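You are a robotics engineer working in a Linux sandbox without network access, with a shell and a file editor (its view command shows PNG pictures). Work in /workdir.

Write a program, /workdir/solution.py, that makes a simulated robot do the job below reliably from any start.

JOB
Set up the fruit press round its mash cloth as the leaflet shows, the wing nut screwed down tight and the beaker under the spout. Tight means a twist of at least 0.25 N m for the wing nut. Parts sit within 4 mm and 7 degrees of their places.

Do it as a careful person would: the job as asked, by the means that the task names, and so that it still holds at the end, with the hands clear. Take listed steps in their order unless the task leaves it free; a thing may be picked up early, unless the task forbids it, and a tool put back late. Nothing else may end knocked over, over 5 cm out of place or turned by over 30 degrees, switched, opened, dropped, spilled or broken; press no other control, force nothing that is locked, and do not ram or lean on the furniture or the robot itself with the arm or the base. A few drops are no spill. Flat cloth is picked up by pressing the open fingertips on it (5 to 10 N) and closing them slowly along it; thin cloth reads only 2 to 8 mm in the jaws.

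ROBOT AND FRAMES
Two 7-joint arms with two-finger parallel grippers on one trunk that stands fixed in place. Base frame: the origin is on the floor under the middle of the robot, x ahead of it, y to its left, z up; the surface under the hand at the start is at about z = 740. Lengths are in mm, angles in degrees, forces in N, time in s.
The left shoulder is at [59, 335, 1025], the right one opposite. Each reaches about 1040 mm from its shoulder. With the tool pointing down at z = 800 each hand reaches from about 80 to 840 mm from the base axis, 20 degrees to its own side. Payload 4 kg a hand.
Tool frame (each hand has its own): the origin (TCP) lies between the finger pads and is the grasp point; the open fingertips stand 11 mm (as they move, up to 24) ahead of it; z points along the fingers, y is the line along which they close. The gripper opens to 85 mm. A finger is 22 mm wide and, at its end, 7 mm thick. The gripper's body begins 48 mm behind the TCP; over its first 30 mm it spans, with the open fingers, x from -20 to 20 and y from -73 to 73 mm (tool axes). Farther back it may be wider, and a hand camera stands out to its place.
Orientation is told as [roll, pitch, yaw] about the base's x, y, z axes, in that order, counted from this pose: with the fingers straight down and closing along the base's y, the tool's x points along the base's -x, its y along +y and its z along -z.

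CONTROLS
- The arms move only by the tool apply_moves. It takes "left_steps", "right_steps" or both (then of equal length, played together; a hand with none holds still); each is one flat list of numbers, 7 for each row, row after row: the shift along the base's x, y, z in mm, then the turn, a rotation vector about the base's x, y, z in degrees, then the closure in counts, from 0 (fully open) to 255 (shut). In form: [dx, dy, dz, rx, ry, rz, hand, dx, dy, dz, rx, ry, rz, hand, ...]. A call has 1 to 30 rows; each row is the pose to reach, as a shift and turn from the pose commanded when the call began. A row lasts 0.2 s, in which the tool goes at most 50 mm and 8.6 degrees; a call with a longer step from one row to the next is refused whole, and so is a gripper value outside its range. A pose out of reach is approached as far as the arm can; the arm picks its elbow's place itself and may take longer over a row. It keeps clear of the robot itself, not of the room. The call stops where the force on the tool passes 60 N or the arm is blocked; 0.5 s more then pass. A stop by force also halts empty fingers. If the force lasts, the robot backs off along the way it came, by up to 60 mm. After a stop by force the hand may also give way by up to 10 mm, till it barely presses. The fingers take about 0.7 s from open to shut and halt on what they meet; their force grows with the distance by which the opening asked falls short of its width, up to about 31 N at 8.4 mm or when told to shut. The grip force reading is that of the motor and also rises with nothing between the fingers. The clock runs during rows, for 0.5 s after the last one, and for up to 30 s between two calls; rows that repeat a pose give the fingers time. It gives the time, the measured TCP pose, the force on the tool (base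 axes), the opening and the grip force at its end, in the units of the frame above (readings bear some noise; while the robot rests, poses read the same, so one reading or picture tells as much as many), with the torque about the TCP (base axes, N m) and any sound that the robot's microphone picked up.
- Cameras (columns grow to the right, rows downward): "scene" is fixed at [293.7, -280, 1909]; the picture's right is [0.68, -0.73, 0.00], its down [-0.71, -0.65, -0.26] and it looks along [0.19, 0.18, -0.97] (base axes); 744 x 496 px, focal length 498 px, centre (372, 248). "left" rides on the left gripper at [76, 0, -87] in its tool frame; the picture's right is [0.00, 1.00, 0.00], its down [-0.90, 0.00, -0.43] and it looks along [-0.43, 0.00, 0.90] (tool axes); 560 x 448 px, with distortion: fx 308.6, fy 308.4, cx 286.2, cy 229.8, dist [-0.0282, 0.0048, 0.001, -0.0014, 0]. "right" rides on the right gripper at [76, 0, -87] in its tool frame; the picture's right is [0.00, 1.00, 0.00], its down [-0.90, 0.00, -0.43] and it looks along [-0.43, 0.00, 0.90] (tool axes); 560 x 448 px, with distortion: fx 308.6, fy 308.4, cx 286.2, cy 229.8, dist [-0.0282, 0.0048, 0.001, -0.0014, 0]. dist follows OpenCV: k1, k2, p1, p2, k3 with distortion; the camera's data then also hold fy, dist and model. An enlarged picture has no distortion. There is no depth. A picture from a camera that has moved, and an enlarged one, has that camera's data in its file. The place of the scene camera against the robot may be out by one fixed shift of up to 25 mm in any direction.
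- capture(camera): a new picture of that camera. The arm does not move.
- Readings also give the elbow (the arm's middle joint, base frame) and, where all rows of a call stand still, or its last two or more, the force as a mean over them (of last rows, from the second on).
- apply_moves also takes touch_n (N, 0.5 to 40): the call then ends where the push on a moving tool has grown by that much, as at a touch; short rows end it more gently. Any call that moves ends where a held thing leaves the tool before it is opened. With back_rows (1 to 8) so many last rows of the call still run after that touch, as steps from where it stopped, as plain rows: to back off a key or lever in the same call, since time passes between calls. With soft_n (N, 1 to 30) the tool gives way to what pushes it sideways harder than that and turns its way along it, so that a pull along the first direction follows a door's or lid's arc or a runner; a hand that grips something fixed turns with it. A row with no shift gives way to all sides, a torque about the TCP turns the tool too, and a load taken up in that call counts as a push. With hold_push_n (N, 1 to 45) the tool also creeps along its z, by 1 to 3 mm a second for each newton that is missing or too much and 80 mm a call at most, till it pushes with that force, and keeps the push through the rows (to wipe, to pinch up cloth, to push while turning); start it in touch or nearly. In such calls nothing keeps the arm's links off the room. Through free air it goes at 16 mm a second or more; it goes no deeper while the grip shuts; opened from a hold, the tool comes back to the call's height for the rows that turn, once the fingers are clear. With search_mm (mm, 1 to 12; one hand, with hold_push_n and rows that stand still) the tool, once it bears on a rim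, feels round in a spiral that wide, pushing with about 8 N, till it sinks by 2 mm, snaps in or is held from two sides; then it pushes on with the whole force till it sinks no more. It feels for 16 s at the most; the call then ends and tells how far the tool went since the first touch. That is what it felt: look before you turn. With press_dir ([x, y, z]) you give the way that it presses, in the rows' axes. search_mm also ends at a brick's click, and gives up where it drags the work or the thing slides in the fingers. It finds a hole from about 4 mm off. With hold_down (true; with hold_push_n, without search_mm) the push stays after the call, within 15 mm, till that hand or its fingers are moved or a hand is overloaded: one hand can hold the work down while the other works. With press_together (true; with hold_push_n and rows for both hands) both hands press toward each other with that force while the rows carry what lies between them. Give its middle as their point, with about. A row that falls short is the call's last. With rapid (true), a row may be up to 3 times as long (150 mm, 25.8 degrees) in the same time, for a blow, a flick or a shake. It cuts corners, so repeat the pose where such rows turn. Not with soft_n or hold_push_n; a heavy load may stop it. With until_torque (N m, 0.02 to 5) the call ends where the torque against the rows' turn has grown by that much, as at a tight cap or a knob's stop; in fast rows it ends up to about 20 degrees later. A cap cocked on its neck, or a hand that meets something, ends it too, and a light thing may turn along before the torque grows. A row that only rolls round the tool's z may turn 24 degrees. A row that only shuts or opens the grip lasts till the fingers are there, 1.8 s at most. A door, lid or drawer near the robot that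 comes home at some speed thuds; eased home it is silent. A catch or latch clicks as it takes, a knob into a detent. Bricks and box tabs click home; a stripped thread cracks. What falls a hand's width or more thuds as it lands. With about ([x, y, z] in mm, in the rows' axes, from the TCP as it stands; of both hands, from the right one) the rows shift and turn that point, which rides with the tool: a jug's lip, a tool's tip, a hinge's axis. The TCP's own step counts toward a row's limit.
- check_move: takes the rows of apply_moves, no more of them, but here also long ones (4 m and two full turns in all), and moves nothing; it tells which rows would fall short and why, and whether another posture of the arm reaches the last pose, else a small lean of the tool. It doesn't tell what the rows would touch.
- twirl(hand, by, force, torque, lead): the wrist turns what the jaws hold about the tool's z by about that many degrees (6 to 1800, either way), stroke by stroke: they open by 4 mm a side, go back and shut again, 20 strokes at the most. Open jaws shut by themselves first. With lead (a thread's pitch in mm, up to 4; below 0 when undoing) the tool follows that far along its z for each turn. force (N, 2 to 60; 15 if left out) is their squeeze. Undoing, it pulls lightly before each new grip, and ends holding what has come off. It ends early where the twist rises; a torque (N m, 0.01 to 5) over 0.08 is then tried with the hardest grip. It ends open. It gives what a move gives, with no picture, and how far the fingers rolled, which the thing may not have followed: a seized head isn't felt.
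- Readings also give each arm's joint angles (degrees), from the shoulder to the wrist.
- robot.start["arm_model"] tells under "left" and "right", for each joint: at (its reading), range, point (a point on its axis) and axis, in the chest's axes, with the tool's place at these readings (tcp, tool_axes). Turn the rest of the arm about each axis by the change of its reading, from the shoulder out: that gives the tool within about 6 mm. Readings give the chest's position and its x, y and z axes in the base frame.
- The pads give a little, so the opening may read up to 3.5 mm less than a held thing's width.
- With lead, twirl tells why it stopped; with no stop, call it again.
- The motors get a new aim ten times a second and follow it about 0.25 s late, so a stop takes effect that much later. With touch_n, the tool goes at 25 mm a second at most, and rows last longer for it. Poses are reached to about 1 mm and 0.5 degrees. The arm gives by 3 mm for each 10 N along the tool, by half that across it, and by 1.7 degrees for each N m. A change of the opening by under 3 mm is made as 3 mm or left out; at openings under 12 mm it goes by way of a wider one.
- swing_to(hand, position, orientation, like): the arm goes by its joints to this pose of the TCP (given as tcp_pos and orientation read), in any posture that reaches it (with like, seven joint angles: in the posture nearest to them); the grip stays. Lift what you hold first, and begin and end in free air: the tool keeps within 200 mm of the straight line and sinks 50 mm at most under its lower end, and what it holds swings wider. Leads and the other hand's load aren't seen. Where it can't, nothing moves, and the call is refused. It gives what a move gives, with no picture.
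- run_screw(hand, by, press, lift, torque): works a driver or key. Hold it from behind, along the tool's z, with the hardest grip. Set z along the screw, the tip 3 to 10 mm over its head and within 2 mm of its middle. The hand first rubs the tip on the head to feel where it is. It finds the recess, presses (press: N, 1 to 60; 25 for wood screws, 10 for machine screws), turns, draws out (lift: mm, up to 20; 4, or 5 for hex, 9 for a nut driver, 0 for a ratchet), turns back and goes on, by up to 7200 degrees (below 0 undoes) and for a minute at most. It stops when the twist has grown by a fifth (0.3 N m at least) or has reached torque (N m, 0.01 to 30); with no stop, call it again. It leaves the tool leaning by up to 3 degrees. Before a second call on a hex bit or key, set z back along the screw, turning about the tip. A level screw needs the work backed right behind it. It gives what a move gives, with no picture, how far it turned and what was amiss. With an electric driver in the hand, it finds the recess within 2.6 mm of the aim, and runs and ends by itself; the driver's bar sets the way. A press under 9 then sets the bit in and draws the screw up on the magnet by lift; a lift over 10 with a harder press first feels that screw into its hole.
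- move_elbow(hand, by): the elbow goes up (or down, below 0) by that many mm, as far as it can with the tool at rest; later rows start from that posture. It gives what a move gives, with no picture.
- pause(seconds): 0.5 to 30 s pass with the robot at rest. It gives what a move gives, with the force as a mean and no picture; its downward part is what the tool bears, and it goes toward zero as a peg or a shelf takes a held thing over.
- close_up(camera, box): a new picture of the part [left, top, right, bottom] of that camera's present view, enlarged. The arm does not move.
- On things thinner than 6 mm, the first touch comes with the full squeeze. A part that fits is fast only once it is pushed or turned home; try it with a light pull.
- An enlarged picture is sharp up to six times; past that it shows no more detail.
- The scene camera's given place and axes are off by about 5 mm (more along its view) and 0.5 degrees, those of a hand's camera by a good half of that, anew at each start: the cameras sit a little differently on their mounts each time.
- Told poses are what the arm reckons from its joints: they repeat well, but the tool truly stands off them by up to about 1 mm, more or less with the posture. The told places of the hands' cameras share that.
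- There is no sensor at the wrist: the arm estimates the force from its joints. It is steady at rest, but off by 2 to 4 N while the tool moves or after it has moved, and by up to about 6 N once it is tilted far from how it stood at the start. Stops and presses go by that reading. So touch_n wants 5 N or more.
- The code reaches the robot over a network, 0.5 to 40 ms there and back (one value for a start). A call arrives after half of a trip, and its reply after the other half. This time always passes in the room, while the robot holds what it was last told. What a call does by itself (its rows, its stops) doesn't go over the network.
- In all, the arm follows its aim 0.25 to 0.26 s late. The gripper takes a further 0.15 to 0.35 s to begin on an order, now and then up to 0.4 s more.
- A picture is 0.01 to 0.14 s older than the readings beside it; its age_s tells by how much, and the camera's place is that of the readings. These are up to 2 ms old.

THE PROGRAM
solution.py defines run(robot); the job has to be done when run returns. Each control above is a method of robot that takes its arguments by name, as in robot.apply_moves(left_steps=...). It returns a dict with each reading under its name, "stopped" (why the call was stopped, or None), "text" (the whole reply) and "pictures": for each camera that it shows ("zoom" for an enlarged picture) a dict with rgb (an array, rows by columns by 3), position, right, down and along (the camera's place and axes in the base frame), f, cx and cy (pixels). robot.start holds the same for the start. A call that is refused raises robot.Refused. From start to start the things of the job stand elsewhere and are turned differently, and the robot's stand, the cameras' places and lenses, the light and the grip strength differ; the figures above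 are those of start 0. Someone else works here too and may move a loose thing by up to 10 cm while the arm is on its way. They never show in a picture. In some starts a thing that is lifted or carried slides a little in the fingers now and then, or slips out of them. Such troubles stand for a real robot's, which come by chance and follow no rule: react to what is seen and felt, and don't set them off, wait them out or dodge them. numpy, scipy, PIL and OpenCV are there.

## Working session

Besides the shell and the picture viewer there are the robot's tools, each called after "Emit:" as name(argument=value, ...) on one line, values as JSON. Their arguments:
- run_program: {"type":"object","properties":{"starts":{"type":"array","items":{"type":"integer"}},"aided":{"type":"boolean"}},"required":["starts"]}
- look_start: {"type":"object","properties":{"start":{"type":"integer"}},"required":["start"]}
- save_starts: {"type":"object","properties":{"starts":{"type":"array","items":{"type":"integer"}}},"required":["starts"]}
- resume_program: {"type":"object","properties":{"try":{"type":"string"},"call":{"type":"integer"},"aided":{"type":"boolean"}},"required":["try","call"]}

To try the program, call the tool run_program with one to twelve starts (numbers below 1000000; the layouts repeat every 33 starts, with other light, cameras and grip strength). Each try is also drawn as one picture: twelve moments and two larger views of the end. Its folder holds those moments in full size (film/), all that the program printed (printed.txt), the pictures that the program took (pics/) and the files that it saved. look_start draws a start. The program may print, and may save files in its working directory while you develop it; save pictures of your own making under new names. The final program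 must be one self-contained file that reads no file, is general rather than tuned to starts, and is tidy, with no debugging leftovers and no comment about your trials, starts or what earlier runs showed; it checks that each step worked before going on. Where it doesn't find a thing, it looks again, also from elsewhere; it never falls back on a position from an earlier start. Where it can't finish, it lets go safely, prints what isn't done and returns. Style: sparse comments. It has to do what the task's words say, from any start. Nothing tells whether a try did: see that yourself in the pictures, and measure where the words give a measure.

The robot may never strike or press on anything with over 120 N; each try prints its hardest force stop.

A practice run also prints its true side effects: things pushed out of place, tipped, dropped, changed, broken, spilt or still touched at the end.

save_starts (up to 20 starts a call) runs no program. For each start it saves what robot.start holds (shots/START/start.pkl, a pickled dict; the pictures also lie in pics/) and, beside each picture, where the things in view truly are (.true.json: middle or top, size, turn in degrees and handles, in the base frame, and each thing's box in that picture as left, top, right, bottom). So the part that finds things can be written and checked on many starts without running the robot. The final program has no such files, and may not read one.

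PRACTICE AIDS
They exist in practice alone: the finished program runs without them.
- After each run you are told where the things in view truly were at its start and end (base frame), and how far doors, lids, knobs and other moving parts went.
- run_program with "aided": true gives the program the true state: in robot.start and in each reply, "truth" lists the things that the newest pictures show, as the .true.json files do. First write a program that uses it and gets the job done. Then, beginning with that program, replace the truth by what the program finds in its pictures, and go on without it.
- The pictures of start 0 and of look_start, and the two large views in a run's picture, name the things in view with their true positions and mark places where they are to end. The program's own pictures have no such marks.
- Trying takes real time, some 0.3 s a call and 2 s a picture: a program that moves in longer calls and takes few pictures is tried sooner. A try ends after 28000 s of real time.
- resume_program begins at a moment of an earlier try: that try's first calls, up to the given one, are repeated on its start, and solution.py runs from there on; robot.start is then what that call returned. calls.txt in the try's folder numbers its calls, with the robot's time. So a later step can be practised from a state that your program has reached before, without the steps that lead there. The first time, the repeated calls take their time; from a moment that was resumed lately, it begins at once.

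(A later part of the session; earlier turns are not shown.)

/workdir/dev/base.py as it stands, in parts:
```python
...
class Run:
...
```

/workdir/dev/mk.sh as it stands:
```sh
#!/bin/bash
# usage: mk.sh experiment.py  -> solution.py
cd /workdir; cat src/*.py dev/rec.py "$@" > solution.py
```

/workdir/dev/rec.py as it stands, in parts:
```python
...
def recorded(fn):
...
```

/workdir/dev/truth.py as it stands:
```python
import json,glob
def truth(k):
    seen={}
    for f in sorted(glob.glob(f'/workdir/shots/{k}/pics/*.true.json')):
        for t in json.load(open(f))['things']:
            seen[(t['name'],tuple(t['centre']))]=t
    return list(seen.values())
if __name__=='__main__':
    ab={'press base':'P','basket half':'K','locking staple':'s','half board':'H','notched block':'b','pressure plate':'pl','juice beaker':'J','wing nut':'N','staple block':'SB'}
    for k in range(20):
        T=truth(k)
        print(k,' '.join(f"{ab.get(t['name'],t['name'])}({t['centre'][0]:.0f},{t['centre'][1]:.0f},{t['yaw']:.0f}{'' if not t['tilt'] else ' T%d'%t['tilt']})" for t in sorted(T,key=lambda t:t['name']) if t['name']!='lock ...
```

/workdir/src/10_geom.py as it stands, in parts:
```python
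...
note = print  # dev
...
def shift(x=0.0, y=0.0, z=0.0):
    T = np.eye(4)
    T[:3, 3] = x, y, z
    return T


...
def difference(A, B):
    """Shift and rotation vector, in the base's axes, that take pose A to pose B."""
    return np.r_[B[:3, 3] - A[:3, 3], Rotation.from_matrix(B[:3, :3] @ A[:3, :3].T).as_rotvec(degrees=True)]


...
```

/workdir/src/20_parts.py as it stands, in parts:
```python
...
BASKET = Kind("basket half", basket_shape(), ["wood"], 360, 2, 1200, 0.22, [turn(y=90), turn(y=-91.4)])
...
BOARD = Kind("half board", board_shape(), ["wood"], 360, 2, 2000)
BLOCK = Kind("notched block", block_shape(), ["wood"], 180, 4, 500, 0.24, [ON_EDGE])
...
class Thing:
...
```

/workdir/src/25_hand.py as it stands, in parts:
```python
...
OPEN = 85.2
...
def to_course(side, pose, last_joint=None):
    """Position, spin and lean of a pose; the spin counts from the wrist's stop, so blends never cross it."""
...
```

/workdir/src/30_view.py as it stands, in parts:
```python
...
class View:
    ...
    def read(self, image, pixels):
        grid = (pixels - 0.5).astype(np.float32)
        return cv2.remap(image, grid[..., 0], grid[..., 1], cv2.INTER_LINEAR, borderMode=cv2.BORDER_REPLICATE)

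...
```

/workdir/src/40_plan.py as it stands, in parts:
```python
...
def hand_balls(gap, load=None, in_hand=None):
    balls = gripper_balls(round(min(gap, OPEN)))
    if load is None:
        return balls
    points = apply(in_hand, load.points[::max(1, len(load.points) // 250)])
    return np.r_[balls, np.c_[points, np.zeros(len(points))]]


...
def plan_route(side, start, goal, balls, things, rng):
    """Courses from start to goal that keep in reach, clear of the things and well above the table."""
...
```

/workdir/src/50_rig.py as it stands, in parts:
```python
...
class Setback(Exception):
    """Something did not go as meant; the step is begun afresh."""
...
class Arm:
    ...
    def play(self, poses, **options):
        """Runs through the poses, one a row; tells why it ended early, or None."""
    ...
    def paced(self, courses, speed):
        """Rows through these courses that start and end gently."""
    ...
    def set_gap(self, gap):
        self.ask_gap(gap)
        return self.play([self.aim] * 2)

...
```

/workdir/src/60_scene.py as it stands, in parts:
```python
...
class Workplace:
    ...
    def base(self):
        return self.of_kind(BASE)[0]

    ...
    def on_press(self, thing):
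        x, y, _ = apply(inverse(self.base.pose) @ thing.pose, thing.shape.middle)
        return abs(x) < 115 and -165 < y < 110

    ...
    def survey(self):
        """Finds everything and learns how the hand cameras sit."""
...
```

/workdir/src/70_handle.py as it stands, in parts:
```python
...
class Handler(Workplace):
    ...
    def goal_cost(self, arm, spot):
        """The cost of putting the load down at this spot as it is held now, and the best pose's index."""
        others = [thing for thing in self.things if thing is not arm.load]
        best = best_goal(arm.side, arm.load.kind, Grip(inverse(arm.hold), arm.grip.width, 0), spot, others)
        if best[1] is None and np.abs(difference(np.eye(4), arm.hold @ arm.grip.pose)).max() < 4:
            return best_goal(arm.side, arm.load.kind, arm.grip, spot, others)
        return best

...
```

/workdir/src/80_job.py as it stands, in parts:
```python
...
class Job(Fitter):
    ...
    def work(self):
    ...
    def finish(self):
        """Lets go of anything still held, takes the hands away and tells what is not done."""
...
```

Emit:
run_program(starts=[1,16,0,2,6,8], aided=true)

```text
start 1: the program ran to its end; ended at 756 s after 382 calls; force stops 0; side effects: none; picture: runs/026_start1/film.png
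truly, at the start (base frame, mm): press base middle [754.0, -4.0, 863.0], turned 168.0 degrees; basket half middle [670.0, 256.0, 786.0], turned 82.0 degrees; locking staple middle [730.0, -227.0, 767.0], turned -92.0 degrees; basket half middle [652.0, 428.0, 786.0], turned -21.0 degrees; locking staple middle [728.0, -291.0, 767.0], turned -92.0 degrees; half board middle [524.0, 150.0, 753.0], turned -88.0 degrees; half board middle [518.0, 367.0, 753.0], turned 174.0 degrees; notched block middle [525.0, 10.0, 750.0], turned -15.0 degrees; notched block middle [790.0, -280.0, 750.0], turned 109.0 degrees; notched block middle [475.0, -203.0, 750.0], turned -76.0 degrees; notched block middle [585.0, -391.0, 750.0], turned -67.0 degrees; pressure plate middle [664.0, -494.0, 750.0], turned 96.0 degrees; juice beaker middle [566.0, -283.0, 766.0], turned 135.0 degrees; wing nut middle [553.0, -146.0, 755.0], turned 127.0 degrees; staple block middle [729.0, -259.0, 755.0], turned -92.0 degrees
truly, at the end (base frame, mm): press base middle [754.0, -4.0, 863.0], turned 168.0 degrees; basket half middle [780.0, -38.0, 864.0], turned -12.0 degrees; locking staple middle [763.0, 43.0, 899.0], turned 169.0 degrees; basket half middle [716.0, -25.0, 864.0], turned 169.0 degrees; locking staple middle [734.0, -106.0, 899.0], turned -10.0 degrees; half board middle [776.0, -37.0, 901.0], turned -11.0 degrees; half board middle [721.0, -26.0, 901.0], turned 169.0 degrees; notched block middle [772.0, -36.0, 932.0], turned 79.0 degrees; notched block middle [725.0, -26.0, 932.0], turned -101.0 degrees; notched block middle [753.0, -7.0, 918.0], turned 168.0 degrees; notched block middle [744.0, -54.0, 918.0], turned 169.0 degrees; pressure plate middle [748.0, -30.0,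 952.0], turned 48.0 degrees; juice beaker middle [774.0, 93.0, 780.0], turned 124.0 degrees; wing nut middle [748.0, -31.0, 977.0], turned 132.0 degrees
The fruit press is set up.
calls 382 real time 822 cpu 92

start 16: the program ran to its end; ended at 748 s after 388 calls; force stops 0; side effects: none; picture: runs/026_start16/film.png
truly, at the start (base frame, mm): press base middle [627.0, -107.0, 863.0], turned -82.0 degrees; basket half middle [735.0, 136.0, 786.0], turned 163.0 degrees; locking staple middle [583.0, -342.0, 767.0], turned -90.0 degrees; basket half middle [699.0, 338.0, 786.0], turned -105.0 degrees; locking staple middle [582.0, -406.0, 767.0], turned -90.0 degrees; half board middle [434.0, 183.0, 753.0], turned -177.0 degrees; half board middle [513.0, 317.0, 753.0], turned -93.0 degrees; notched block middle [410.0, -427.0, 750.0], turned 46.0 degrees; notched block middle [422.0, -128.0, 750.0], turned -120.0 degrees; notched block middle [499.0, -435.0, 750.0], turned -85.0 degrees; notched block middle [398.0, -313.0, 750.0], turned 42.0 degrees; pressure plate middle [682.0, -579.0, 750.0], turned -52.0 degrees; juice beaker middle [722.0, -424.0, 766.0], turned -11.0 degrees; wing nut middle [566.0, -538.0, 755.0], turned 37.0 degrees; staple block middle [583.0, -374.0, 755.0], turned -90.0 degrees
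truly, at the end (base frame, mm): press base middle [627.0, -107.0, 863.0], turned -82.0 degrees; basket half middle [650.0, -71.0, 864.0], turned 98.0 degrees; locking staple middle [579.0, -114.0, 899.0], turned -81.0 degrees; basket half middle [659.0, -136.0, 864.0], turned -82.0 degrees; locking staple middle [730.0, -93.0, 899.0], turned -82.0 degrees; half board middle [659.0, -131.0, 901.0], turned -82.0 degrees; half board middle [650.0, -76.0, 901.0], turned 98.0 degrees; notched block middle [678.0, -100.0, 918.0], turned -81.0 degrees; notched block middle [659.0, -127.0, 932.0], turned 9.0 degrees; notched block middle [631.0, -107.0, 918.0], turned -81.0 degrees; notched block middle [651.0, -79.0, 932.0], turned -171.0 degrees; pressure plate middle [655.0, -103.0, 952.0], turned -65.0 degrees; juice beaker middle [531.0, -121.0, 780.0], turned 34.0 degrees; wing nut middle [654.0, -103.0, 977.0], turned -18.0 degrees; staple block middle [583.0, -374.0, 755.0], turned -90.0 degrees
The fruit press is set up.
calls 388 real time 818 cpu 100

start 0: the program ran to its end; ended at 722 s after 386 calls; force stops 0; side effects: none; picture: runs/026_start0/film.png
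truly, at the start (base frame, mm): press base middle [626.0, -43.0, 863.0], turned -88.0 degrees; basket half middle [565.0, 147.0, 786.0], turned -82.0 degrees; locking staple middle [561.0, -223.0, 767.0], turned -107.0 degrees; basket half middle [635.0, 293.0, 786.0], turned 71.0 degrees; locking staple middle [542.0, -285.0, 767.0], turned -107.0 degrees; half board middle [402.0, 99.0, 753.0], turned -171.0 degrees; half board middle [433.0, 345.0, 753.0], turned -169.0 degrees; notched block middle [399.0, -41.0, 750.0], turned 79.0 degrees; notched block middle [452.0, -412.0, 750.0], turned -135.0 degrees; notched block middle [450.0, -255.0, 750.0], turned 156.0 degrees; notched block middle [519.0, -443.0, 750.0], turned 91.0 degrees; pressure plate middle [422.0, -517.0, 750.0], turned -137.0 degrees; juice beaker middle [690.0, -372.0, 766.0], turned 23.0 degrees; wing nut middle [566.0, -403.0, 755.0], turned -77.0 degrees; staple block middle [551.0, -254.0, 755.0], turned -107.0 degrees
truly, at the end (base frame, mm): press base middle [626.0, -43.0, 863.0], turned -88.0 degrees; basket half middle [655.0, -75.0, 864.0], turned -88.0 degrees; locking staple middle [730.0, -40.0, 899.0], turned -89.0 degrees; basket half middle [653.0, -9.0, 864.0], turned 91.0 degrees; locking staple middle [578.0, -44.0, 899.0], turned -89.0 degrees; half board middle [655.0, -70.0, 901.0], turned -88.0 degrees; half board middle [653.0, -14.0, 901.0], turned 91.0 degrees; notched block middle [630.0, -43.0, 918.0], turned -88.0 degrees; notched block middle [654.0, -66.0, 932.0], turned 2.0 degrees; notched block middle [653.0, -18.0, 932.0], turned -178.0 degrees; notched block middle [678.0, -42.0, 918.0], turned 91.0 degrees; pressure plate middle [653.0, -43.0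, 952.0], turned -1.0 degrees; juice beaker middle [528.0, -46.0, 780.0], turned -98.0 degrees; wing nut middle [654.0, -42.0, 977.0], turned -64.0 degrees
The fruit press is set up.
calls 386 real time 784 cpu 79

start 2: the program ran to its end; ended at 728 s after 374 calls; force stops 0; side effects: none; picture: runs/026_start2/film.png
truly, at the start (base frame, mm): press base middle [516.0, 35.0, 863.0], turned 91.0 degrees; basket half middle [599.0, 227.0, 786.0], turned 94.0 degrees; locking staple middle [603.0, -146.0, 767.0], turned -117.0 degrees; basket half middle [442.0, 443.0, 786.0], turned -15.0 degrees; locking staple middle [574.0, -203.0, 767.0], turned -117.0 degrees; half board middle [408.0, 237.0, 753.0], turned -5.0 degrees; half board middle [607.0, 417.0, 753.0], turned -121.0 degrees; notched block middle [399.0, -132.0, 750.0], turned -153.0 degrees; notched block middle [730.0, -102.0, 750.0], turned -68.0 degrees; notched block middle [535.0, -416.0, 750.0], turned -131.0 degrees; notched block middle [453.0, -191.0, 750.0], turned 11.0 degrees; pressure plate middle [454.0, -289.0, 750.0], turned 59.0 degrees; juice beaker middle [735.0, -333.0, 766.0], turned 54.0 degrees; wing nut middle [611.0, -306.0, 755.0], turned -90.0 degrees; staple block middle [588.0, -175.0, 755.0], turned -117.0 degrees
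truly, at the end (base frame, mm): press base middle [516.0, 35.0, 863.0], turned 91.0 degrees; basket half middle [488.0, 67.0, 864.0], turned 91.0 degrees; locking staple middle [566.0, 36.0, 899.0], turned -87.0 degrees; basket half middle [490.0, 1.0, 864.0], turned -89.0 degrees; locking staple middle [414.0, 32.0, 899.0], turned 93.0 degrees; half board middle [490.0, 6.0, 901.0], turned -89.0 degrees; half board middle [489.0, 62.0, 901.0], turned 91.0 degrees; notched block middle [465.0, 33.0, 918.0], turned -88.0 degrees; notched block middle [490.0, 10.0, 932.0], turned 2.0 degrees; notched block middle [489.0, 58.0, 932.0], turned 2.0 degrees; notched block middle [513.0, 35.0, 918.0], turned -88.0 degrees; pressure plate middle [490.0, 34.0, 952.0], turned -70.0 degrees; juice beaker middle [617.0, 37.0, 780.0], turned 61.0 degrees; wing nut middle [489.0, 34.0, 977.0], turned 138.0 degrees
The fruit press is set up.
calls 374 real time 778 cpu 87

start 6: the program ran to its end; ended at 748 s after 405 calls; force stops 0; side effects: none; picture: runs/026_start6/film.png
truly, at the start (base frame, mm): press base middle [545.0, 83.0, 863.0], turned -92.0 degrees; basket half middle [719.0, 313.0, 786.0], turned -60.0 degrees; locking staple middle [634.0, -130.0, 767.0], turned -81.0 degrees; basket half middle [698.0, 508.0, 786.0], turned -16.0 degrees; locking staple middle [644.0, -193.0, 767.0], turned -81.0 degrees; half board middle [395.0, 297.0, 753.0], turned -175.0 degrees; half board middle [522.0, 458.0, 753.0], turned 156.0 degrees; notched block middle [379.0, -102.0, 750.0], turned -88.0 degrees; notched block middle [553.0, -179.0, 750.0], turned -178.0 degrees; notched block middle [486.0, -103.0, 750.0], turned -19.0 degrees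; notched block middle [561.0, -316.0, 750.0], turned -82.0 degrees; pressure plate middle [396.0, -221.0, 750.0], turned -82.0 degrees; juice beaker middle [735.0, -111.0, 766.0], turned 164.0 degrees; wing nut middle [457.0, -323.0, 755.0], turned -58.0 degrees; staple block middle [639.0, -161.0, 755.0], turned -81.0 degrees
truly, at the end (base frame, mm): press base middle [545.0, 83.0, 863.0], turned -92.0 degrees; basket half middle [574.0, 115.0, 864.0], turned 88.0 degrees; locking staple middle [650.0, 79.0, 899.0], turned -92.0 degrees; basket half middle [572.0, 49.0, 864.0], turned -92.0 degrees; locking staple middle [498.0, 85.0, 899.0], turned -92.0 degrees; half board middle [575.0, 110.0, 901.0], turned 88.0 degrees; half board middle [572.0, 54.0, 901.0], turned -92.0 degrees; notched block middle [574.0, 106.0, 932.0], turned -2.0 degrees; notched block middle [597.0, 81.0, 918.0], turned 88.0 degrees; notched block middle [550.0, 83.0, 918.0], turned -92.0 degrees; notched block middle [573.0, 58.0, 932.0], turned -2.0 degrees; pressure plate middle [574.0, 81.0, 952.0], turned -57.0 degrees; juice beaker middle [446.0, 86.0, 780.0], turned -107.0 degrees; wing nut middle [573.0, 82.0, 977.0], turned -5.0 degrees
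Setback: the notched block did not come up
The fruit press is set up.
calls 405 real time 832 cpu 92

start 8: the program ran to its end; ended at 748 s after 412 calls; force stops 0; side effects: none; picture: runs/026_start8/film.png
truly, at the start (base frame, mm): press base middle [612.0, 70.0, 863.0], turned -92.0 degrees; basket half middle [705.0, 278.0, 786.0], turned 59.0 degrees; locking staple middle [660.0, -113.0, 767.0], turned -101.0 degrees; basket half middle [680.0, 461.0, 786.0], turned -137.0 degrees; locking staple middle [648.0, -176.0, 767.0], turned -101.0 degrees; half board middle [540.0, 288.0, 753.0], turned 144.0 degrees; half board middle [456.0, 449.0, 753.0], turned 94.0 degrees; notched block middle [552.0, -108.0, 750.0], turned -63.0 degrees; notched block middle [548.0, -214.0, 750.0], turned -5.0 degrees; notched block middle [622.0, -343.0, 750.0], turned -149.0 degrees; notched block middle [624.0, -273.0, 750.0], turned -20.0 degrees; pressure plate middle [480.0, -309.0, 750.0], turned -177.0 degrees; juice beaker middle [769.0, -131.0, 766.0], turned -88.0 degrees; wing nut middle [785.0, -282.0, 755.0], turned -50.0 degrees; staple block middle [654.0, -144.0, 755.0], turned -101.0 degrees
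truly, at the end (base frame, mm): press base middle [612.0, 70.0, 863.0], turned -92.0 degrees; basket half middle [641.0, 102.0, 864.0], turned 88.0 degrees; locking staple middle [716.0, 66.0, 899.0], turned -92.0 degrees; basket half middle [638.0, 36.0, 864.0], turned -92.0 degrees; locking staple middle [564.0, 72.0, 899.0], turned -92.0 degrees; half board middle [640.0, 97.0, 901.0], turned 88.0 degrees; half board middle [639.0, 41.0, 901.0], turned -92.0 degrees; notched block middle [616.0, 70.0, 918.0], turned -92.0 degrees; notched block middle [664.0, 68.0, 918.0], turned -92.0 degrees; notched block middle [638.0, 45.0, 932.0], turned 178.0 degrees; notched block middle [640.0, 92.0, 932.0], turned -2.0 degrees; pressure plate middle [639.0, 68.0, 952.0], turned -111.0 degrees; juice beaker middle [514.0, 73.0, 780.0], turned -176.0 degrees; wing nut middle [639.0, 69.0, 977.0], turned -2.0 degrees
Setback: the fingers did not get hold of the half board
The fruit press is set up.
calls 412 real time 817 cpu 83
```

```bash
cd /workdir && grep -n -B8 -A22 "SETBACK" runs/026_start6/notes.txt | cut -c1-200 | grep -v "go left\|go right" | head -50
```

```text
185-[160]   assembly [ 0.1   0.15 -0.02  0.    0.03 -0.02] e0.68
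186-[160] VERIFY half board 0.8 mm 0.2 deg e0.73/0.63
187-[160] MARK step
188-[160] === lower block left cost 0.8 width 14 lean 4 clock 290.6
190-[162] confirm notched block [ 0.04  0.29  0.01 -0.   -0.    0.06] e0.90 c0.98
191-[165]   gripped None gap 13.9 of 14 force [0.4 0.2 0.2] off [ 0.19 -0.21  0.    0.19  0.05  0.22]
192-[166]   grasp [-0.26 -0.    0.04  0.01  0.11  0.2 ] e0.88
193:[167] SETBACK the notched block did not come up
194-[167] MARK recover
198-[174]   assembly [ 0.47 -0.18 -0.59  0.02  0.08 -0.14] e0.66
199-[174] VERIFY half board 1.0 mm 0.4 deg e0.69/0.69
200-[174] VERIFY half board 1.4 mm 0.9 deg e0.65/0.65
201-[174]   notched block [ 482. -109.] 172 t0 e0.74 c0.95 n2.0
202-[174]   notched block [ 480. -120.] 172 t90 e0.42 c0.92 n2.0
205-[178] MARK step
206-[178] === lower block left cost 0.7 width 14 lean 8 clock 325.9
208-[180] confirm notched block [ 0.07 -0.04 -0.03 -0.   -0.   -0.01] e0.86 c0.98
209-[183]   gripped None gap 13.9 of 14 force [-0.5  0.1 -0.1] off [ 0.23 -0.3  -0.03  0.02 -0.11 -0.07]
210-[184]   grasp [-0.54 -0.07 -0.1  -0.01  0.14 -0.09] e0.85
211-[187]   hold [-0.54 -0.08 -0.09 -0.01  0.14 -0.11] e0.84/0.84/0.84 gap 13.9 f [ 0.3  0.2 -0.7]
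213-[189]   hold [-0.52 -0.05 -0.08 -0.01  0.13 -0.07] e0.74/0.76/0.76 gap 13.9 f [-0.2  1.   0. ]
214-[189]   assembly [ 0.5   0.54  0.11 -0.03  0.02  0.05] e0.64
215-[191]   hold [-0.5  -0.04 -0.07 -0.01  0.13 -0.06] e0.85/0.85/0.85 gap 13.9 f [-0.5  0.4 -0.6]
```

```bash
cd /workdir && grep -n -B8 -A22 "SETBACK" runs/026_start8/notes.txt | cut -c1-200 | grep -v "go left\|go right" | head -50
```

```text
158-[134]   let go: gap 20.5 force [-0.7 -1.5  2.5] way [ 0.  0. 58.]
159-[136]   assembly [ 0.18 -0.2  -0.05  0.    0.02 -0.01] e0.72
160-[136] VERIFY half board 0.8 mm 0.1 deg e0.75/0.66
161-[136] MARK step
162-[136] === half board left cost 2.9 width 14 lean 8 clock 240.3
164-[138] confirm half board [ 0.44  0.51 -0.21 -0.   -0.01  0.09] e0.82 c0.96
165-[141]   gripped None gap 0.0 of 14 force [ 0.4 -3.2  1. ] off [-0.3  -0.08  0.23 -0.16 -0.07 -0.16]
166:[143] SETBACK the fingers did not get hold of the half board
167-[143] MARK recover
171-[150]   assembly [ 0.03  0.    0.25  0.    0.   -0.03] e0.67
172-[150] VERIFY half board 0.8 mm 0.2 deg e0.64/0.64
175-[154] gone: half board [458.   420.93 739.76] e0.01 c(np.float32(-1.9428016e-11), np.float32(2.0))
176-[154]   half board [448. 351.] 91 t0 e0.85 c0.98 n2.0
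177-[154] MARK step
178-[154] === half board left cost 2.9 width 14 lean 8 clock 270.1
180-[156] elbow 32 [-16.1, 37.2, -15.4, 101.4, 12.4, 51.2, -6.0] [ 0.1   0.25  0.24  0.1   0.   -0.09] 274.6
181-[157] confirm half board [ 0.28  0.17 -0.17 -0.   -0.01  0.06] e0.82 c0.96
182-[160]   gripped None gap 14.1 of 14 force [-1.8 -1.9  3.2] off [-0.09 -0.25 -0.12  0.05 -0.05 -0.15]
183-[161]   grasp [-0.25 -0.15  0.31 -0.31  0.05 -0.04] e0.76
184-[164]   hold [-0.28 -0.15  0.33 -0.33  0.06 -0.05] e0.76/0.81/0.84 gap 14.1 f [-1.8 -2.2  0. ]
186-[167] elbow 45 [23.0, 44.3, -19.1, 55.9, 18.0, 75.2, 141.9] [-0.   -0.25 -0.02  0.06  0.15  0.3 ] 292.5
187-[168]   hold [-0.31 -0.11  0.33 -0.36  0.1   0.01] e0.74/0.77/0.77 gap 14.1 f [0.3 0.1 0.7]
188-[168]   assembly [-1.11  0.41 -0.4  -0.05  0.01 -0.15] e0.64
```

```bash
cd /workdir && cat dev/calls.py; python - <<'E'
exec(open('/workdir/dev/base.py').read())
R=Run('026_start6')
for n in (165,167,168):
    name,kw,r,t=R.log[n]; print(n,name,{k:(v if not isinstance(v,list) else len(v)//7) for k,v in kw.items()}); print(r['text'][:900]); print()
E
```

```text
exec(open('/workdir/dev/base.py').read())
R=Run(sys.argv[1]); a,b=int(sys.argv[2]),int(sys.argv[3]); full=len(sys.argv)>4
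for n in range(a,b+1):
    if n-R.first>=len(R.log): break
    name,kw,r,t=R.log[n-R.first]
    if isinstance(r,tuple): print(n,name,r); continue
    if 'left_tcp_pos' not in r: print(n,name); continue
    s='left' if 'left_steps' in kw or kw.get('hand')=='left' else 'right'
    st=np.array(kw.get(s+'_steps',[0]*7)).reshape(-1,7)
    print(n,name,s[0],len(st),st[-1].round(1),{k:v for k,v in kw.items() if 'steps' not in k},'->',r[s+'_tcp_pos'],r[s+'_orientation'],'F',r[s+'_force'],'T',r[s+'_wrist_torque'],'g',r[s+'_finger_gap'],r['clock'],(r['stopped'] or '')[:30])
    if full: print(st[:,:3].round(1).tolist()); print('   ',r['text'][:900])
165 apply_moves {'left_steps': 2}
clock: 304.4
left_tcp_pos: [456.7, -92.9, 774.8]
left_orientation: [-0.2, 3.9, 161.8]
left_force: [0.4, 0.2, 0.2]
left_mean force: [0.28, 0.22, 0.21]
left_wrist_torque: [-0.05, -0.02, 0.07]
left_finger_gap: 13.9
left_grasp_force: 25.8
left_joint angles: [43.2, 51.3, -8.4, 80.3, 12.0, 46.1, -38.2]
left_elbow: [302.1, 109.9, 1289.0]
right_tcp_pos: [399.7, -569.9, 1080.2]
right_orientation: [-0.3, -0.1, -140.0]
right_force: [-2.3, 1.7, 1.7]
right_mean force: [-2.31, 1.77, 1.69]
right_wrist_torque: [-0.15, -0.3, -0.12]
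right_finger_gap: 36.0
right_grasp_force: 0.0
right_joint angles: [-11.2, 15.5, 32.7, 84.0, -8.3, 83.3, 84.0]
right_elbow: [173.1, -359.1, 1429.0]
left joints allow a turn about the tool's z of: [250.0, -180.0]
chest position: [-0.1, 0.1, 1025.0]
chest axes: [[1.0, 0.0, 0.0], [0.0, 1.0, 0.0], [0.0, 0.0, 1.0]]

167 apply_moves {'left_steps': 6, 'touch_n': 12}
clock: 306.0
left_tcp_pos: [456.5, -93.0, 799.7]
left_orientation: [-0.2, 3.9, 161.8]
left_force: [0.3, -0.5, -1.6]
left_wrist_torque: [-0.04, -0.02, -0.1]
left_finger_gap: 0.0
left_grasp_force: 19.0
left_joint angles: [42.2, 49.2, -10.2, 79.5, 13.1, 49.2, -38.9]
left_elbow: [299.0, 120.0, 1299.9]
right_tcp_pos: [399.7, -569.9, 1080.2]
right_orientation: [-0.3, -0.1, -140.0]
right_force: [-2.3, 1.7, 1.7]
right_wrist_torque: [-0.15, -0.29, -0.11]
right_finger_gap: 36.0
right_grasp_force: 0.2
right_joint angles: [-11.2, 15.5, 32.7, 84.0, -8.3, 83.3, 84.0]
right_elbow: [173.1, -359.1, 1429.0]
left joints allow a turn about the tool's z of: [250.0, -180.0]
chest position: [-0.1, 0.1, 1025.0]
chest axes: [[1.0, 0.0, 0.0], [0.0, 1.0, 0.0], [0.0, 0.0, 1.0]]
stopped in row 6 (left hand): the held thing left the tool; the commanded pose is now the measured one

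168 pause {'seconds': 1.0}
clock: 307.5
left_tcp_pos: [456.4, -93.0, 799.7]
left_orientation: [-0.2, 3.9, 161.8]
left_force: [0.3, -0.4, -1.5]
left_mean force: [0.33, -0.45, -1.52]
left_wrist_torque: [-0.06, 0.0, -0.09]
left_finger_gap: 0.0
left_grasp_force: 18.9
left_joint angles: [42.2, 49.2, -10.2, 79.5, 13.1, 49.2, -38.9]
left_elbow: [299.0, 120.0, 1299.9]
right_tcp_pos: [399.7, -569.9, 1080.2]
right_orientation: [-0.3, -0.1, -140.0]
right_force: [-2.3, 1.7, 1.7]
right_mean force: [-2.33, 1.69, 1.69]
right_wrist_torque: [-0.16, -0.3, -0.11]
right_finger_gap: 36.0
right_grasp_force: 0.0
right_joint angles: [-11.2, 15.5, 32.7, 84.0, -8.3, 83.3, 84.0]
right_elbow: [173.1, -359.1, 1429.0]
chest position: [-0.1, 0.1, 1025.0]
chest axes: [[1.0, 0.0, 0.0], [0.0, 1.0, 0.0], [0.0, 0.0, 1.0]]
```

```bash
cd /workdir && cat dev/t_drops.py && timeout 500 python dev/t_drops.py 20 2>&1 | tail -20; grep -h "hold \[" runs/026_start*/notes.txt | awk '{print}' | python -c "
import sys,re
n=0
for l in sys.stdin:
    v=[float(x) for x in re.search(r'hold \[(.*?)\]',l)[1].split()]
    if max(map(abs,v[:3]))>2 or max(map(abs,v[3:]))>3: print(l.strip()[:150]); n+=1
" | head -20
```

```text
exec(open('/workdir/dev/base.py').read())
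for d in sorted(glob.glob('/workdir/runs/0[2-9]*')):
    if len(sys.argv)>1 and d.split('/')[-1]<sys.argv[1]: continue
    try: L=pickle.load(open(d+'/log.pkl','rb'))
    except Exception: continue
    for i,(n,kw,r,t) in enumerate(L):
        if isinstance(r,dict) and r.get('stopped') and 'left the tool' in r['stopped']:
            side='left' if 'left_steps' in kw else 'right'
            prev=[l[2] for l in L[:i] if isinstance(l[2],dict) and 'clock' in l[2]]
            # find grasp moment: last call where closure went up
            g=[j for j in range(i) if L[j][0]=='apply_moves' and side+'_steps' in L[j][1] and L[j][1][side+'_steps'][6]<L[i][1][side+'_steps'][6]]
            if not g or prev[-1][side+"_finger_gap"]-r[side+"_finger_gap"]<3: continue
            j=g[-1]+1; gr=L[j][2]
            print(d.split('/')[-1],i,r['stopped'][:22],'gap before',prev[-1][side+'_finger_gap'],'after',r[side+'_finger_gap'],'z',r[side+'_tcp_pos'][2],'grasp z',gr[side+'_tcp_pos'][2],'dxy',np.hypot(*np.subtract(r[side+'_tcp_pos'],gr[side+'_tcp_pos'])[:2]).round(),'dt',round(r['clock']-gr['clock'],1),re.findall(r'[Ss]ound[^\n]*|thud[^\n]*',r['text'])[:1])
[258]   hold [-0.77  0.02  2.33 -0.04  0.82  0.02] e0.51/0.66/0.66 gap 26.5 f [ 0.3  1.6 -1.1]
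[260]   hold [-0.76  0.02  2.33 -0.04  0.82  0.03] e0.68/0.68/0.68 gap 26.5 f [-0.3  0.  -1.7]
[46]   hold [-2.05 -0.09  3.36 -0.45  1.76  0.09] e0.56/0.73/0.71 gap 7.3 f [-2.2  0.2 -0.6]
[49]   hold [-2.05 -0.11  3.37 -0.48  1.77  0.09] e0.72/0.73/0.73 gap 7.3 f [-0.5 -0.6 -1.5]
[116]   hold [ 0.14 -0.01  2.36  0.06 -0.52  0.02] e0.54/0.66/0.49 gap 30.0 f [-0.3  0.5  0.1]
[119]   hold [ 0.16 -0.01  2.37  0.07 -0.54  0.01] e0.66/0.68/0.58 gap 30.0 f [-0.5  0.8 -0.4]
[396]   hold [-2.56 -0.03  3.03  0.    2.97  0.  ] e0.37/0.97/0.94 gap 48.5 f [-3.9 -0.1  1.6]
[399]   hold [-2.58 -0.02  3.02  0.01  2.98  0.01] e0.97/0.97/0.96 gap 48.5 f [-3.5  0.8  1.1]
```

```bash
cd /workdir && timeout 570 python dev/t_drops.py 020 2>&1 | tail -20; for d in runs/02[3-6]*; do echo -n "$(basename $d):$(grep -c SETBACK $d/notes.txt 2>/dev/null) "; done
```

```text
020_start0 284 stopped in row 9 (righ gap before 30.0 after 0.0 z 950.9 grasp z 774.5 dxy 201.0 dt 5.3 ['thud']
024_start1 43 stopped in row 5 (left gap before 7.7 after 0.0 z 931.2 grasp z 840.1 dxy 4.0 dt 4.7 []
026_start6 167 stopped in row 6 (left gap before 13.9 after 0.0 z 799.7 grasp z 774.8 dxy 0.0 dt 1.6 []
023_start1:8 023_start11:10 023_start16:6 023_start3:0 023_start4:6 023_start9:5 024_start1:6 024_start11:3 024_start16:7 024_start3:0 024_start4:0 024_start5:0 025_start10:0 025_start12:0 025_start13:1 025_start14:0 025_start15:0 025_start17:0 025_start18:0 025_start19:0 025_start2:0 025_start6:0 025_start7:0 025_start8:0 026_start0:0 026_start1:0 026_start16:0 026_start2:0 026_start6:1 026_start8:1 
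```

```bash
cd /workdir && cat > dev/e9.py <<'E'
MOST_SETBACKS=26
class Dropper(Job):
    dropped=set(); chance={BASKET:0.3,BOARD:0.5,BLOCK:0.5}
    def put(self,arm,spot):
        if spot.place and spot.place not in self.dropped:
            self.dropped.add(spot.place)
            rng=np.random.default_rng(int(abs(arm.pose[0,3]*1000)))
            if rng.uniform()<self.chance.get(arm.load.kind,1):
                index=self.goal_cost(arm,spot)[1]
                pose=shift(*spot.way_in[0])@spot.poses[index]@inverse(arm.hold)
                route=plan_route(arm.side,arm.course,to_course(arm.side,pose),hand_balls(arm.gap,arm.load.shape,arm.hold),[t for t in self.things if t is not arm.load],self.rng)
                rows=arm.paced(route,32)
                way=np.cumsum([np.linalg.norm(difference(a,b)[:3]) for a,b in zip([arm.aim]+rows,rows)])
                off=[not self.on_press(Thing(arm.load.kind,r@arm.hold)) for r in rows]
                n=max(1,min(np.searchsorted(way,rng.uniform(30,250)),off.index(False)-2 if False in off else 99))
                arm.play(rows[:n]); arm.set_gap(min(arm.grip.width+16,OPEN)); arm.set_gap(0)
                note(f"TEST DROP {arm.load.kind.name} at {(arm.pose@arm.hold)[:3,3]}")
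                raise Setback('test drop')
        return super().put(arm,spot)
def exp(robot):
    job=Dropper(robot)
    if 'STATE' not in globals(): job.survey()
    job.work(); job.finish()
run=recorded(exp)
E
dev/mk.sh dev/e9.py
```

```text
(no output)
```

Emit:
run_program(starts=[9,10,12,18,19,3], aided=true)

```text
start 9: the program ran to its end; ended at 3410 s after 1753 calls; force stops 0; side effects: none; picture: runs/027_start9/film.png
truly, at the start (base frame, mm): press base middle [681.0, 29.0, 863.0], turned -93.0 degrees; basket half middle [704.0, 269.0, 786.0], turned 122.0 degrees; locking staple middle [679.0, -146.0, 767.0], turned -72.0 degrees; basket half middle [752.0, 455.0, 786.0], turned 4.0 degrees; locking staple middle [698.0, -207.0, 767.0], turned -72.0 degrees; half board middle [405.0, 199.0, 753.0], turned -109.0 degrees; half board middle [618.0, 455.0, 753.0], turned -122.0 degrees; notched block middle [456.0, -20.0, 750.0], turned -92.0 degrees; notched block middle [480.0, -321.0, 750.0], turned -32.0 degrees; notched block middle [607.0, -226.0, 750.0], turned -122.0 degrees; notched block middle [774.0, -238.0, 750.0], turned 127.0 degrees; pressure plate middle [549.0, -444.0, 750.0], turned 179.0 degrees; juice beaker middle [581.0, -352.0, 766.0], turned -20.0 degrees; wing nut middle [511.0, -232.0, 755.0], turned -71.0 degrees; staple block middle [689.0, -177.0, 755.0], turned -72.0 degrees
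truly, at the end (base frame, mm): press base middle [681.0, 29.0, 863.0], turned -93.0 degrees; basket half middle [711.0, 60.0, 864.0], turned 87.0 degrees; locking staple middle [633.0, 32.0, 899.0], turned -95.0 degrees; basket half middle [707.0, -5.0, 864.0], turned -93.0 degrees; locking staple middle [621.0, -46.0, 759.0], turned -141.0 degrees; half board middle [405.0, 199.0, 753.0], turned -109.0 degrees; half board middle [618.0, 455.0, 753.0], turned -122.0 degrees; notched block middle [456.0, -20.0, 750.0], turned -92.0 degrees; notched block middle [480.0, -321.0, 750.0], turned -32.0 degrees; notched block middle [607.0, -226.0, 750.0], turned -122.0 degrees; notched block middle [774.0, -238.0, 750.0], turned 127.0 degrees; pressure plate middle [549.0, -444.0, 750.0], turned 179.0 degrees; juice beaker middle [581.0, -352.0, 766.0], turned -20.0 degrees; wing nut middle [511.0, -232.0, 755.0], turned -71.0 degrees
Setback: test drop
Setback: test drop
Setback: no staple is in sight
Setback: no staple is in sight
Setback: no staple is in sight
Setback: no staple is in sight
Setback: no staple is in sight
Setback: no staple is in sight
Setback: no staple is in sight
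Setback: no staple is in sight
Setback: no staple is in sight
Setback: no staple is in sight
Setback: no staple is in sight
Setback: no staple is in sight
Setback: no staple is in sight
Setback: no staple is in sight
Setback: no staple is in sight
Setback: no staple is in sight
Setback: no staple is in sight
Setback: no staple is in sight
Setback: no staple is in sight
Setback: no staple is in sight
Setback: no staple is in sight
Setback: no staple is in sight
Setback: no staple is in sight
Setback: no staple is in sight
Not done: staple, half board, half board, lower block, lower block, upper block, upper block, pressure plate, wing nut, beaker, tightening the wing nut
calls 1753 real time 4857 cpu 553

start 10: the program ran to its end; ended at 2452 s after 1016 calls; force stops 0; side effects: none; picture: runs/027_start10/film.png
truly, at the start (base frame, mm): press base middle [508.0, -38.0, 863.0], turned -90.0 degrees; basket half middle [637.0, 171.0, 786.0], turned 71.0 degrees; locking staple middle [619.0, -222.0, 767.0], turned -84.0 degrees; basket half middle [719.0, 332.0, 786.0], turned -130.0 degrees; locking staple middle [625.0, -286.0, 767.0], turned -84.0 degrees; half board middle [409.0, 186.0, 753.0], turned 155.0 degrees; half board middle [437.0, 399.0, 753.0], turned -100.0 degrees; notched block middle [360.0, -353.0, 750.0], turned -121.0 degrees; notched block middle [434.0, -254.0, 750.0], turned -51.0 degrees; notched block middle [639.0, -433.0, 750.0], turned -153.0 degrees; notched block middle [519.0, -252.0, 750.0], turned -110.0 degrees; pressure plate middle [455.0, -346.0, 750.0], turned 87.0 degrees; juice beaker middle [474.0, -482.0, 766.0], turned 75.0 degrees; wing nut middle [732.0, -257.0, 755.0], turned 14.0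 degrees; staple block middle [622.0, -254.0, 755.0], turned -84.0 degrees
truly, at the end (base frame, mm): press base middle [508.0, -38.0, 863.0], turned -90.0 degrees; basket half middle [536.0, -5.0, 864.0], turned 90.0 degrees; locking staple middle [750.0, -34.0, 743.0], turned 168.0 degrees; basket half middle [537.0, -71.0, 864.0], turned -91.0 degrees; locking staple middle [461.0, -37.0, 898.0], turned -88.0 degrees; half board middle [536.0, -10.0, 901.0], turned 90.0 degrees; half board middle [536.0, -66.0, 901.0], turned -90.0 degrees; notched block middle [536.0, -14.0, 932.0], turned -180.0 degrees; notched block middle [512.0, -38.0, 918.0], turned -90.0 degrees; notched block middle [536.0, -63.0, 932.0], turned 180.0 degrees; notched block middle [559.0, -38.0, 918.0], turned 90.0 degrees; pressure plate middle [536.0, -38.0, 952.0], turned -97.0 degrees; juice beaker middle [474.0, -482.0, 766.0], turned 75.0 degrees; wing nut middle [669.0, -214.0, 754.0], turned -128.0 degrees
Setback: test drop
Setback: test drop
Setback: test drop
Setback: test drop
Setback: test drop
Setback: test drop
Setback: test drop
Setback: the arm was stopped: stopped in row 30 (right hand): the held thing left the tool; the commanded pose is now the measured one
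Setback: the pressure plate is not where it was
Setback: test drop
Setback: test drop
Setback: the wing nut cannot be brought to its place
Setback: the wing nut cannot be brought to its place
Setback: the wing nut cannot be brought to its place
Setback: the wing nut cannot be brought to its place
Setback: the wing nut cannot be brought to its place
Setback: the wing nut cannot be brought to its place
Setback: the wing nut cannot be brought to its place
Setback: the wing nut cannot be brought to its place
Setback: the wing nut cannot be brought to its place
Setback: the wing nut cannot be brought to its place
Setback: the wing nut cannot be brought to its place
Setback: the wing nut cannot be brought to its place
Setback: the wing nut cannot be brought to its place
Setback: the wing nut cannot be brought to its place
Setback: the wing nut cannot be brought to its place
Not done: wing nut, beaker, tightening the wing nut
calls 1016 real time 6142 cpu 2230

start 12: the simulator could not run this start; take another

start 18: the simulator could not run this start; take another

start 19: the program ran to its end; ended at 3961 s after 1857 calls; force stops 0; side effects: none; picture: runs/027_start19/film.png
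truly, at the start (base frame, mm): press base middle [536.0, 29.0, 863.0], turned -88.0 degrees; basket half middle [705.0, 269.0, 786.0], turned -91.0 degrees; locking staple middle [597.0, -191.0, 767.0], turned -118.0 degrees; basket half middle [776.0, 434.0, 786.0], turned -153.0 degrees; locking staple middle [567.0, -248.0, 767.0], turned -118.0 degrees; half board middle [479.0, 238.0, 753.0], turned 16.0 degrees; half board middle [506.0, 486.0, 753.0], turned 34.0 degrees; notched block middle [476.0, -154.0, 750.0], turned 9.0 degrees; notched block middle [388.0, -163.0, 750.0], turned 75.0 degrees; notched block middle [538.0, -358.0, 750.0], turned -138.0 degrees; notched block middle [736.0, -120.0, 750.0], turned -102.0 degrees; pressure plate middle [377.0, -274.0, 750.0], turned 178.0 degrees; juice beaker middle [673.0, -171.0, 766.0], turned 76.0 degrees; wing nut middle [416.0, -372.0, 755.0], turned 131.0 degrees; staple block middle [582.0, -219.0, 755.0], turned -118.0 degrees
truly, at the end (base frame, mm): press base middle [536.0, 29.0, 863.0], turned -88.0 degrees; basket half middle [562.0, 62.0, 864.0], turned 91.0 degrees; locking staple middle [486.0, 28.0, 899.0], turned 92.0 degrees; basket half middle [564.0, -3.0, 864.0], turned -88.0 degrees; locking staple middle [536.0, -148.0, 759.0], turned -107.0 degrees; half board middle [479.0, 238.0, 753.0], turned 16.0 degrees; half board middle [506.0, 486.0, 753.0], turned 34.0 degrees; notched block middle [476.0, -154.0, 750.0], turned 9.0 degrees; notched block middle [388.0, -163.0, 750.0], turned 75.0 degrees; notched block middle [538.0, -358.0, 750.0], turned -138.0 degrees; notched block middle [736.0, -120.0, 750.0], turned -102.0 degrees; pressure plate middle [377.0, -274.0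, 750.0], turned 178.0 degrees; juice beaker middle [673.0, -171.0, 766.0], turned 76.0 degrees; wing nut middle [416.0, -372.0, 755.0], turned 131.0 degrees
Setback: test drop
Setback: no staple is in sight
Setback: no staple is in sight
Setback: no staple is in sight
Setback: no staple is in sight
Setback: no staple is in sight
Setback: no staple is in sight
Setback: no staple is in sight
Setback: no staple is in sight
Setback: no staple is in sight
Setback: no staple is in sight
Setback: no staple is in sight
Setback: no staple is in sight
Setback: no staple is in sight
Setback: no staple is in sight
Setback: no staple is in sight
Setback: no staple is in sight
Setback: no staple is in sight
Setback: no staple is in sight
Setback: no staple is in sight
Setback: no staple is in sight
Setback: no staple is in sight
Setback: no staple is in sight
Setback: no staple is in sight
Setback: no staple is in sight
Setback: no staple is in sight
Not done: staple, half board, half board, lower block, lower block, upper block, upper block, pressure plate, wing nut, beaker, tightening the wing nut
calls 1857 real time 5452 cpu 769

start 3: the program ran to its end; ended at 3607 s after 1765 calls; force stops 0; side effects: none; picture: runs/027_start3/film.png
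truly, at the start (base frame, mm): press base middle [643.0, 11.0, 863.0], turned -89.0 degrees; basket half middle [722.0, 201.0, 786.0], turned -82.0 degrees; locking staple middle [646.0, -183.0, 767.0], turned -127.0 degrees; basket half middle [754.0, 351.0, 786.0], turned 38.0 degrees; locking staple middle [608.0, -233.0, 767.0], turned -127.0 degrees; half board middle [450.0, -38.0, 753.0], turned 12.0 degrees; half board middle [497.0, 303.0, 753.0], turned 75.0 degrees; notched block middle [481.0, -145.0, 750.0], turned 178.0 degrees; notched block middle [530.0, -217.0, 750.0], turned -71.0 degrees; notched block middle [499.0, -321.0, 750.0], turned 131.0 degrees; notched block middle [732.0, -372.0, 750.0], turned 24.0 degrees; pressure plate middle [539.0, -425.0, 750.0], turned -24.0 degrees; juice beaker middle [854.0, -68.0, 766.0], turned -165.0 degrees; wing nut middle [629.0, -302.0, 755.0], turned 5.0 degrees; staple block middle [627.0, -208.0, 755.0], turned -127.0 degrees
truly, at the end (base frame, mm): press base middle [643.0, 11.0, 863.0], turned -89.0 degrees; basket half middle [672.0, -21.0, 864.0], turned -89.0 degrees; locking staple middle [636.0, -150.0, 759.0], turned -151.0 degrees; basket half middle [670.0, 44.0, 864.0], turned 91.0 degrees; locking staple middle [595.0, 11.0, 899.0], turned 91.0 degrees; half board middle [450.0, -38.0, 753.0], turned 12.0 degrees; half board middle [497.0, 303.0, 753.0], turned 75.0 degrees; notched block middle [481.0, -145.0, 750.0], turned 178.0 degrees; notched block middle [530.0, -217.0, 750.0], turned -71.0 degrees; notched block middle [499.0, -321.0, 750.0], turned 131.0 degrees; notched block middle [732.0, -372.0, 750.0], turned 24.0 degrees; pressure plate middle [539.0, -425.0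, 750.0], turned -24.0 degrees; juice beaker middle [854.0, -68.0, 766.0], turned -165.0 degrees; wing nut middle [629.0, -302.0, 755.0], turned 5.0 degrees
Setback: test drop
Setback: no staple is in sight
Setback: no staple is in sight
Setback: no staple is in sight
Setback: no staple is in sight
Setback: no staple is in sight
Setback: no staple is in sight
Setback: no staple is in sight
Setback: no staple is in sight
Setback: no staple is in sight
Setback: no staple is in sight
Setback: no staple is in sight
Setback: no staple is in sight
Setback: no staple is in sight
Setback: no staple is in sight
Setback: no staple is in sight
Setback: no staple is in sight
Setback: no staple is in sight
Setback: no staple is in sight
Setback: no staple is in sight
Setback: no staple is in sight
Setback: no staple is in sight
Setback: no staple is in sight
Setback: no staple is in sight
Setback: no staple is in sight
Setback: no staple is in sight
Not done: staple, half board, half board, lower block, lower block, upper block, upper block, pressure plate, wing nut, beaker, tightening the wing nut
calls 1765 real time 5112 cpu 729
```

```bash
cd /workdir && grep -n "===\|SETBACK\|TEST DROP\|VERIFY\|gone\|  staple \[" runs/027_start10/notes.txt | cut -c1-150 | head -70
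```

```text
65:[31] === basket half left cost 0.4 width 7 lean 24 clock 62.7
71:[43] TEST DROP basket half at [740.21 358.63 843.75]
72:[43] SETBACK test drop
84:[54] === detour basket half left cost 3.8 width 7 lean 30 clock 134.1
98:[70] === basket half left cost 0.7 width 7 lean 24 clock 170.9
115:[90] VERIFY basket half 1.2 mm 0.1 deg e0.71/0.63
117:[90] === basket half left cost 0.9 width 7 lean 24 clock 206.7
123:[102] TEST DROP basket half at [599.54  97.61 818.71]
124:[102] SETBACK test drop
130:[109] VERIFY basket half 1.2 mm 0.1 deg e0.69/0.68
139:[113] === detour basket half left cost 3.4 width 7 lean 30 clock 248.6
154:[130] === basket half left cost 0.7 width 7 lean 24 clock 281.6
172:[152] VERIFY basket half 0.6 mm 0.1 deg e0.48/0.41
174:[152] === staple right cost 0.6 width 30 lean 8 clock 323.0
181:[168] TEST DROP staple at [ 618.79 -221.58  878.12]
182:[168] SETBACK test drop
188:[175] VERIFY basket half 1.1 mm 0.2 deg e0.72/0.71
189:[175] VERIFY basket half 0.5 mm 0.1 deg e0.59/0.58
193:[179] === staple right cost 0.4 width 30 lean 8 clock 365.7
211:[202] VERIFY staple 2.9 mm 1.6 deg e0.62/0.59
213:[202] === staple right cost 0.5 width 30 lean 8 clock 392.1
219:[217] TEST DROP staple at [ 619.11 -214.74  822.87]
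220:[217] SETBACK test drop
226:[224] VERIFY staple 1.8 mm 5.1 deg e0.63/0.64
230:[228] === staple right cost 0.5 width 30 lean 8 clock 429.3
248:[251] VERIFY staple 1.5 mm 0.7 deg e0.36/0.33
250:[251] === half board right cost 1.5 width 14 lean 8 clock 454.5
266:[269] VERIFY half board 0.7 mm 0.0 deg e0.85/0.76
268:[269] === half board left cost 3.0 width 14 lean 0 clock 482.8
285:[288] VERIFY half board 0.7 mm 0.1 deg e0.78/0.69
287:[288] === lower block left cost 0.8 width 14 lean 4 clock 514.9
293:[300] TEST DROP notched block at [ 451.73 -196.7   873.37]
294:[300] SETBACK test drop
300:[307] VERIFY half board 1.1 mm 0.1 deg e0.66/0.65
301:[307] VERIFY half board 0.9 mm 0.2 deg e0.67/0.66
307:[311] === lower block left cost 0.8 width 14 lean 4 clock 561.7
323:[328] VERIFY lower block 0.2 mm 0.1 deg e0.83/0.76
325:[328] === lower block right cost 1.0 width 14 lean 4 clock 592.5
343:[348] VERIFY lower block 0.4 mm 0.1 deg e0.86/0.76
345:[348] === upper block right cost 0.8 width 14 lean 4 clock 629.6
351:[360] TEST DROP notched block at [ 599.82 -295.97  895.75]
352:[360] SETBACK test drop
358:[367] VERIFY lower block 0.7 mm 0.4 deg e0.83/0.82
359:[367] VERIFY lower block 0.4 mm 0.1 deg e0.86/0.84
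367:[371] === detour notched block right cost 5.6 width 80 lean 30 clock 669.3
382:[389] === upper block right cost 1.0 width 14 lean 12 clock 701.9
389:[403] TEST DROP notched block at [ 415.97 -265.86  884.16]
390:[403] SETBACK test drop
396:[410] VERIFY lower block 0.7 mm 0.2 deg e0.84/0.84
397:[410] VERIFY lower block 0.4 mm 0.0 deg e0.85/0.83
405:[414] === detour notched block right cost 5.6 width 80 lean 30 clock 751.5
413:[425] SETBACK the arm was stopped: stopped in row 30 (right hand): the held thing left the tool; the commanded pose is now the measured one
419:[432] VERIFY lower block 0.7 mm 0.3 deg e0.85/0.84
420:[432] VERIFY lower block 0.3 mm 0.1 deg e0.85/0.85
439:[455] === detour notched block left cost 5.7 width 80 lean 30 clock 831.5
455:[474] === upper block left cost 0.8 width 14 lean 4 clock 868.8
472:[492] VERIFY upper block 0.3 mm 0.3 deg e0.78/0.69
474:[492] === upper block left cost 0.8 width 14 lean 4 clock 896.4
490:[509] VERIFY upper block 0.5 mm 0.2 deg e0.71/0.67
492:[509] === pressure plate right cost 0.5 width 30 lean 8 clock 921.6
496:[512] SETBACK the pressure plate is not where it was
502:[519] VERIFY upper block 0.7 mm 0.2 deg e0.75/0.75
503:[519] VERIFY upper block 0.5 mm 0.5 deg e0.71/0.71
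504:[519] gone: pressure plate [ 457.39 -344.69  739.81] e0.11 c(np.float32(-0.19851111), np.float32(0.97941))
509:[523] === pressure plate right cost 0.3 width 30 lean 8 clock 954.0
515:[535] TEST DROP pressure plate at [ 500.8  -256.75  828.34]
516:[535] SETBACK test drop
523:[543] VERIFY upper block 0.8 mm 0.1 deg e0.78/0.78
524:[543] VERIFY upper block 0.6 mm 0.4 deg e0.73/0.72
540:[566] === pressure plate right cost 0.3 width 30 lean 8 clock 1028.5
```

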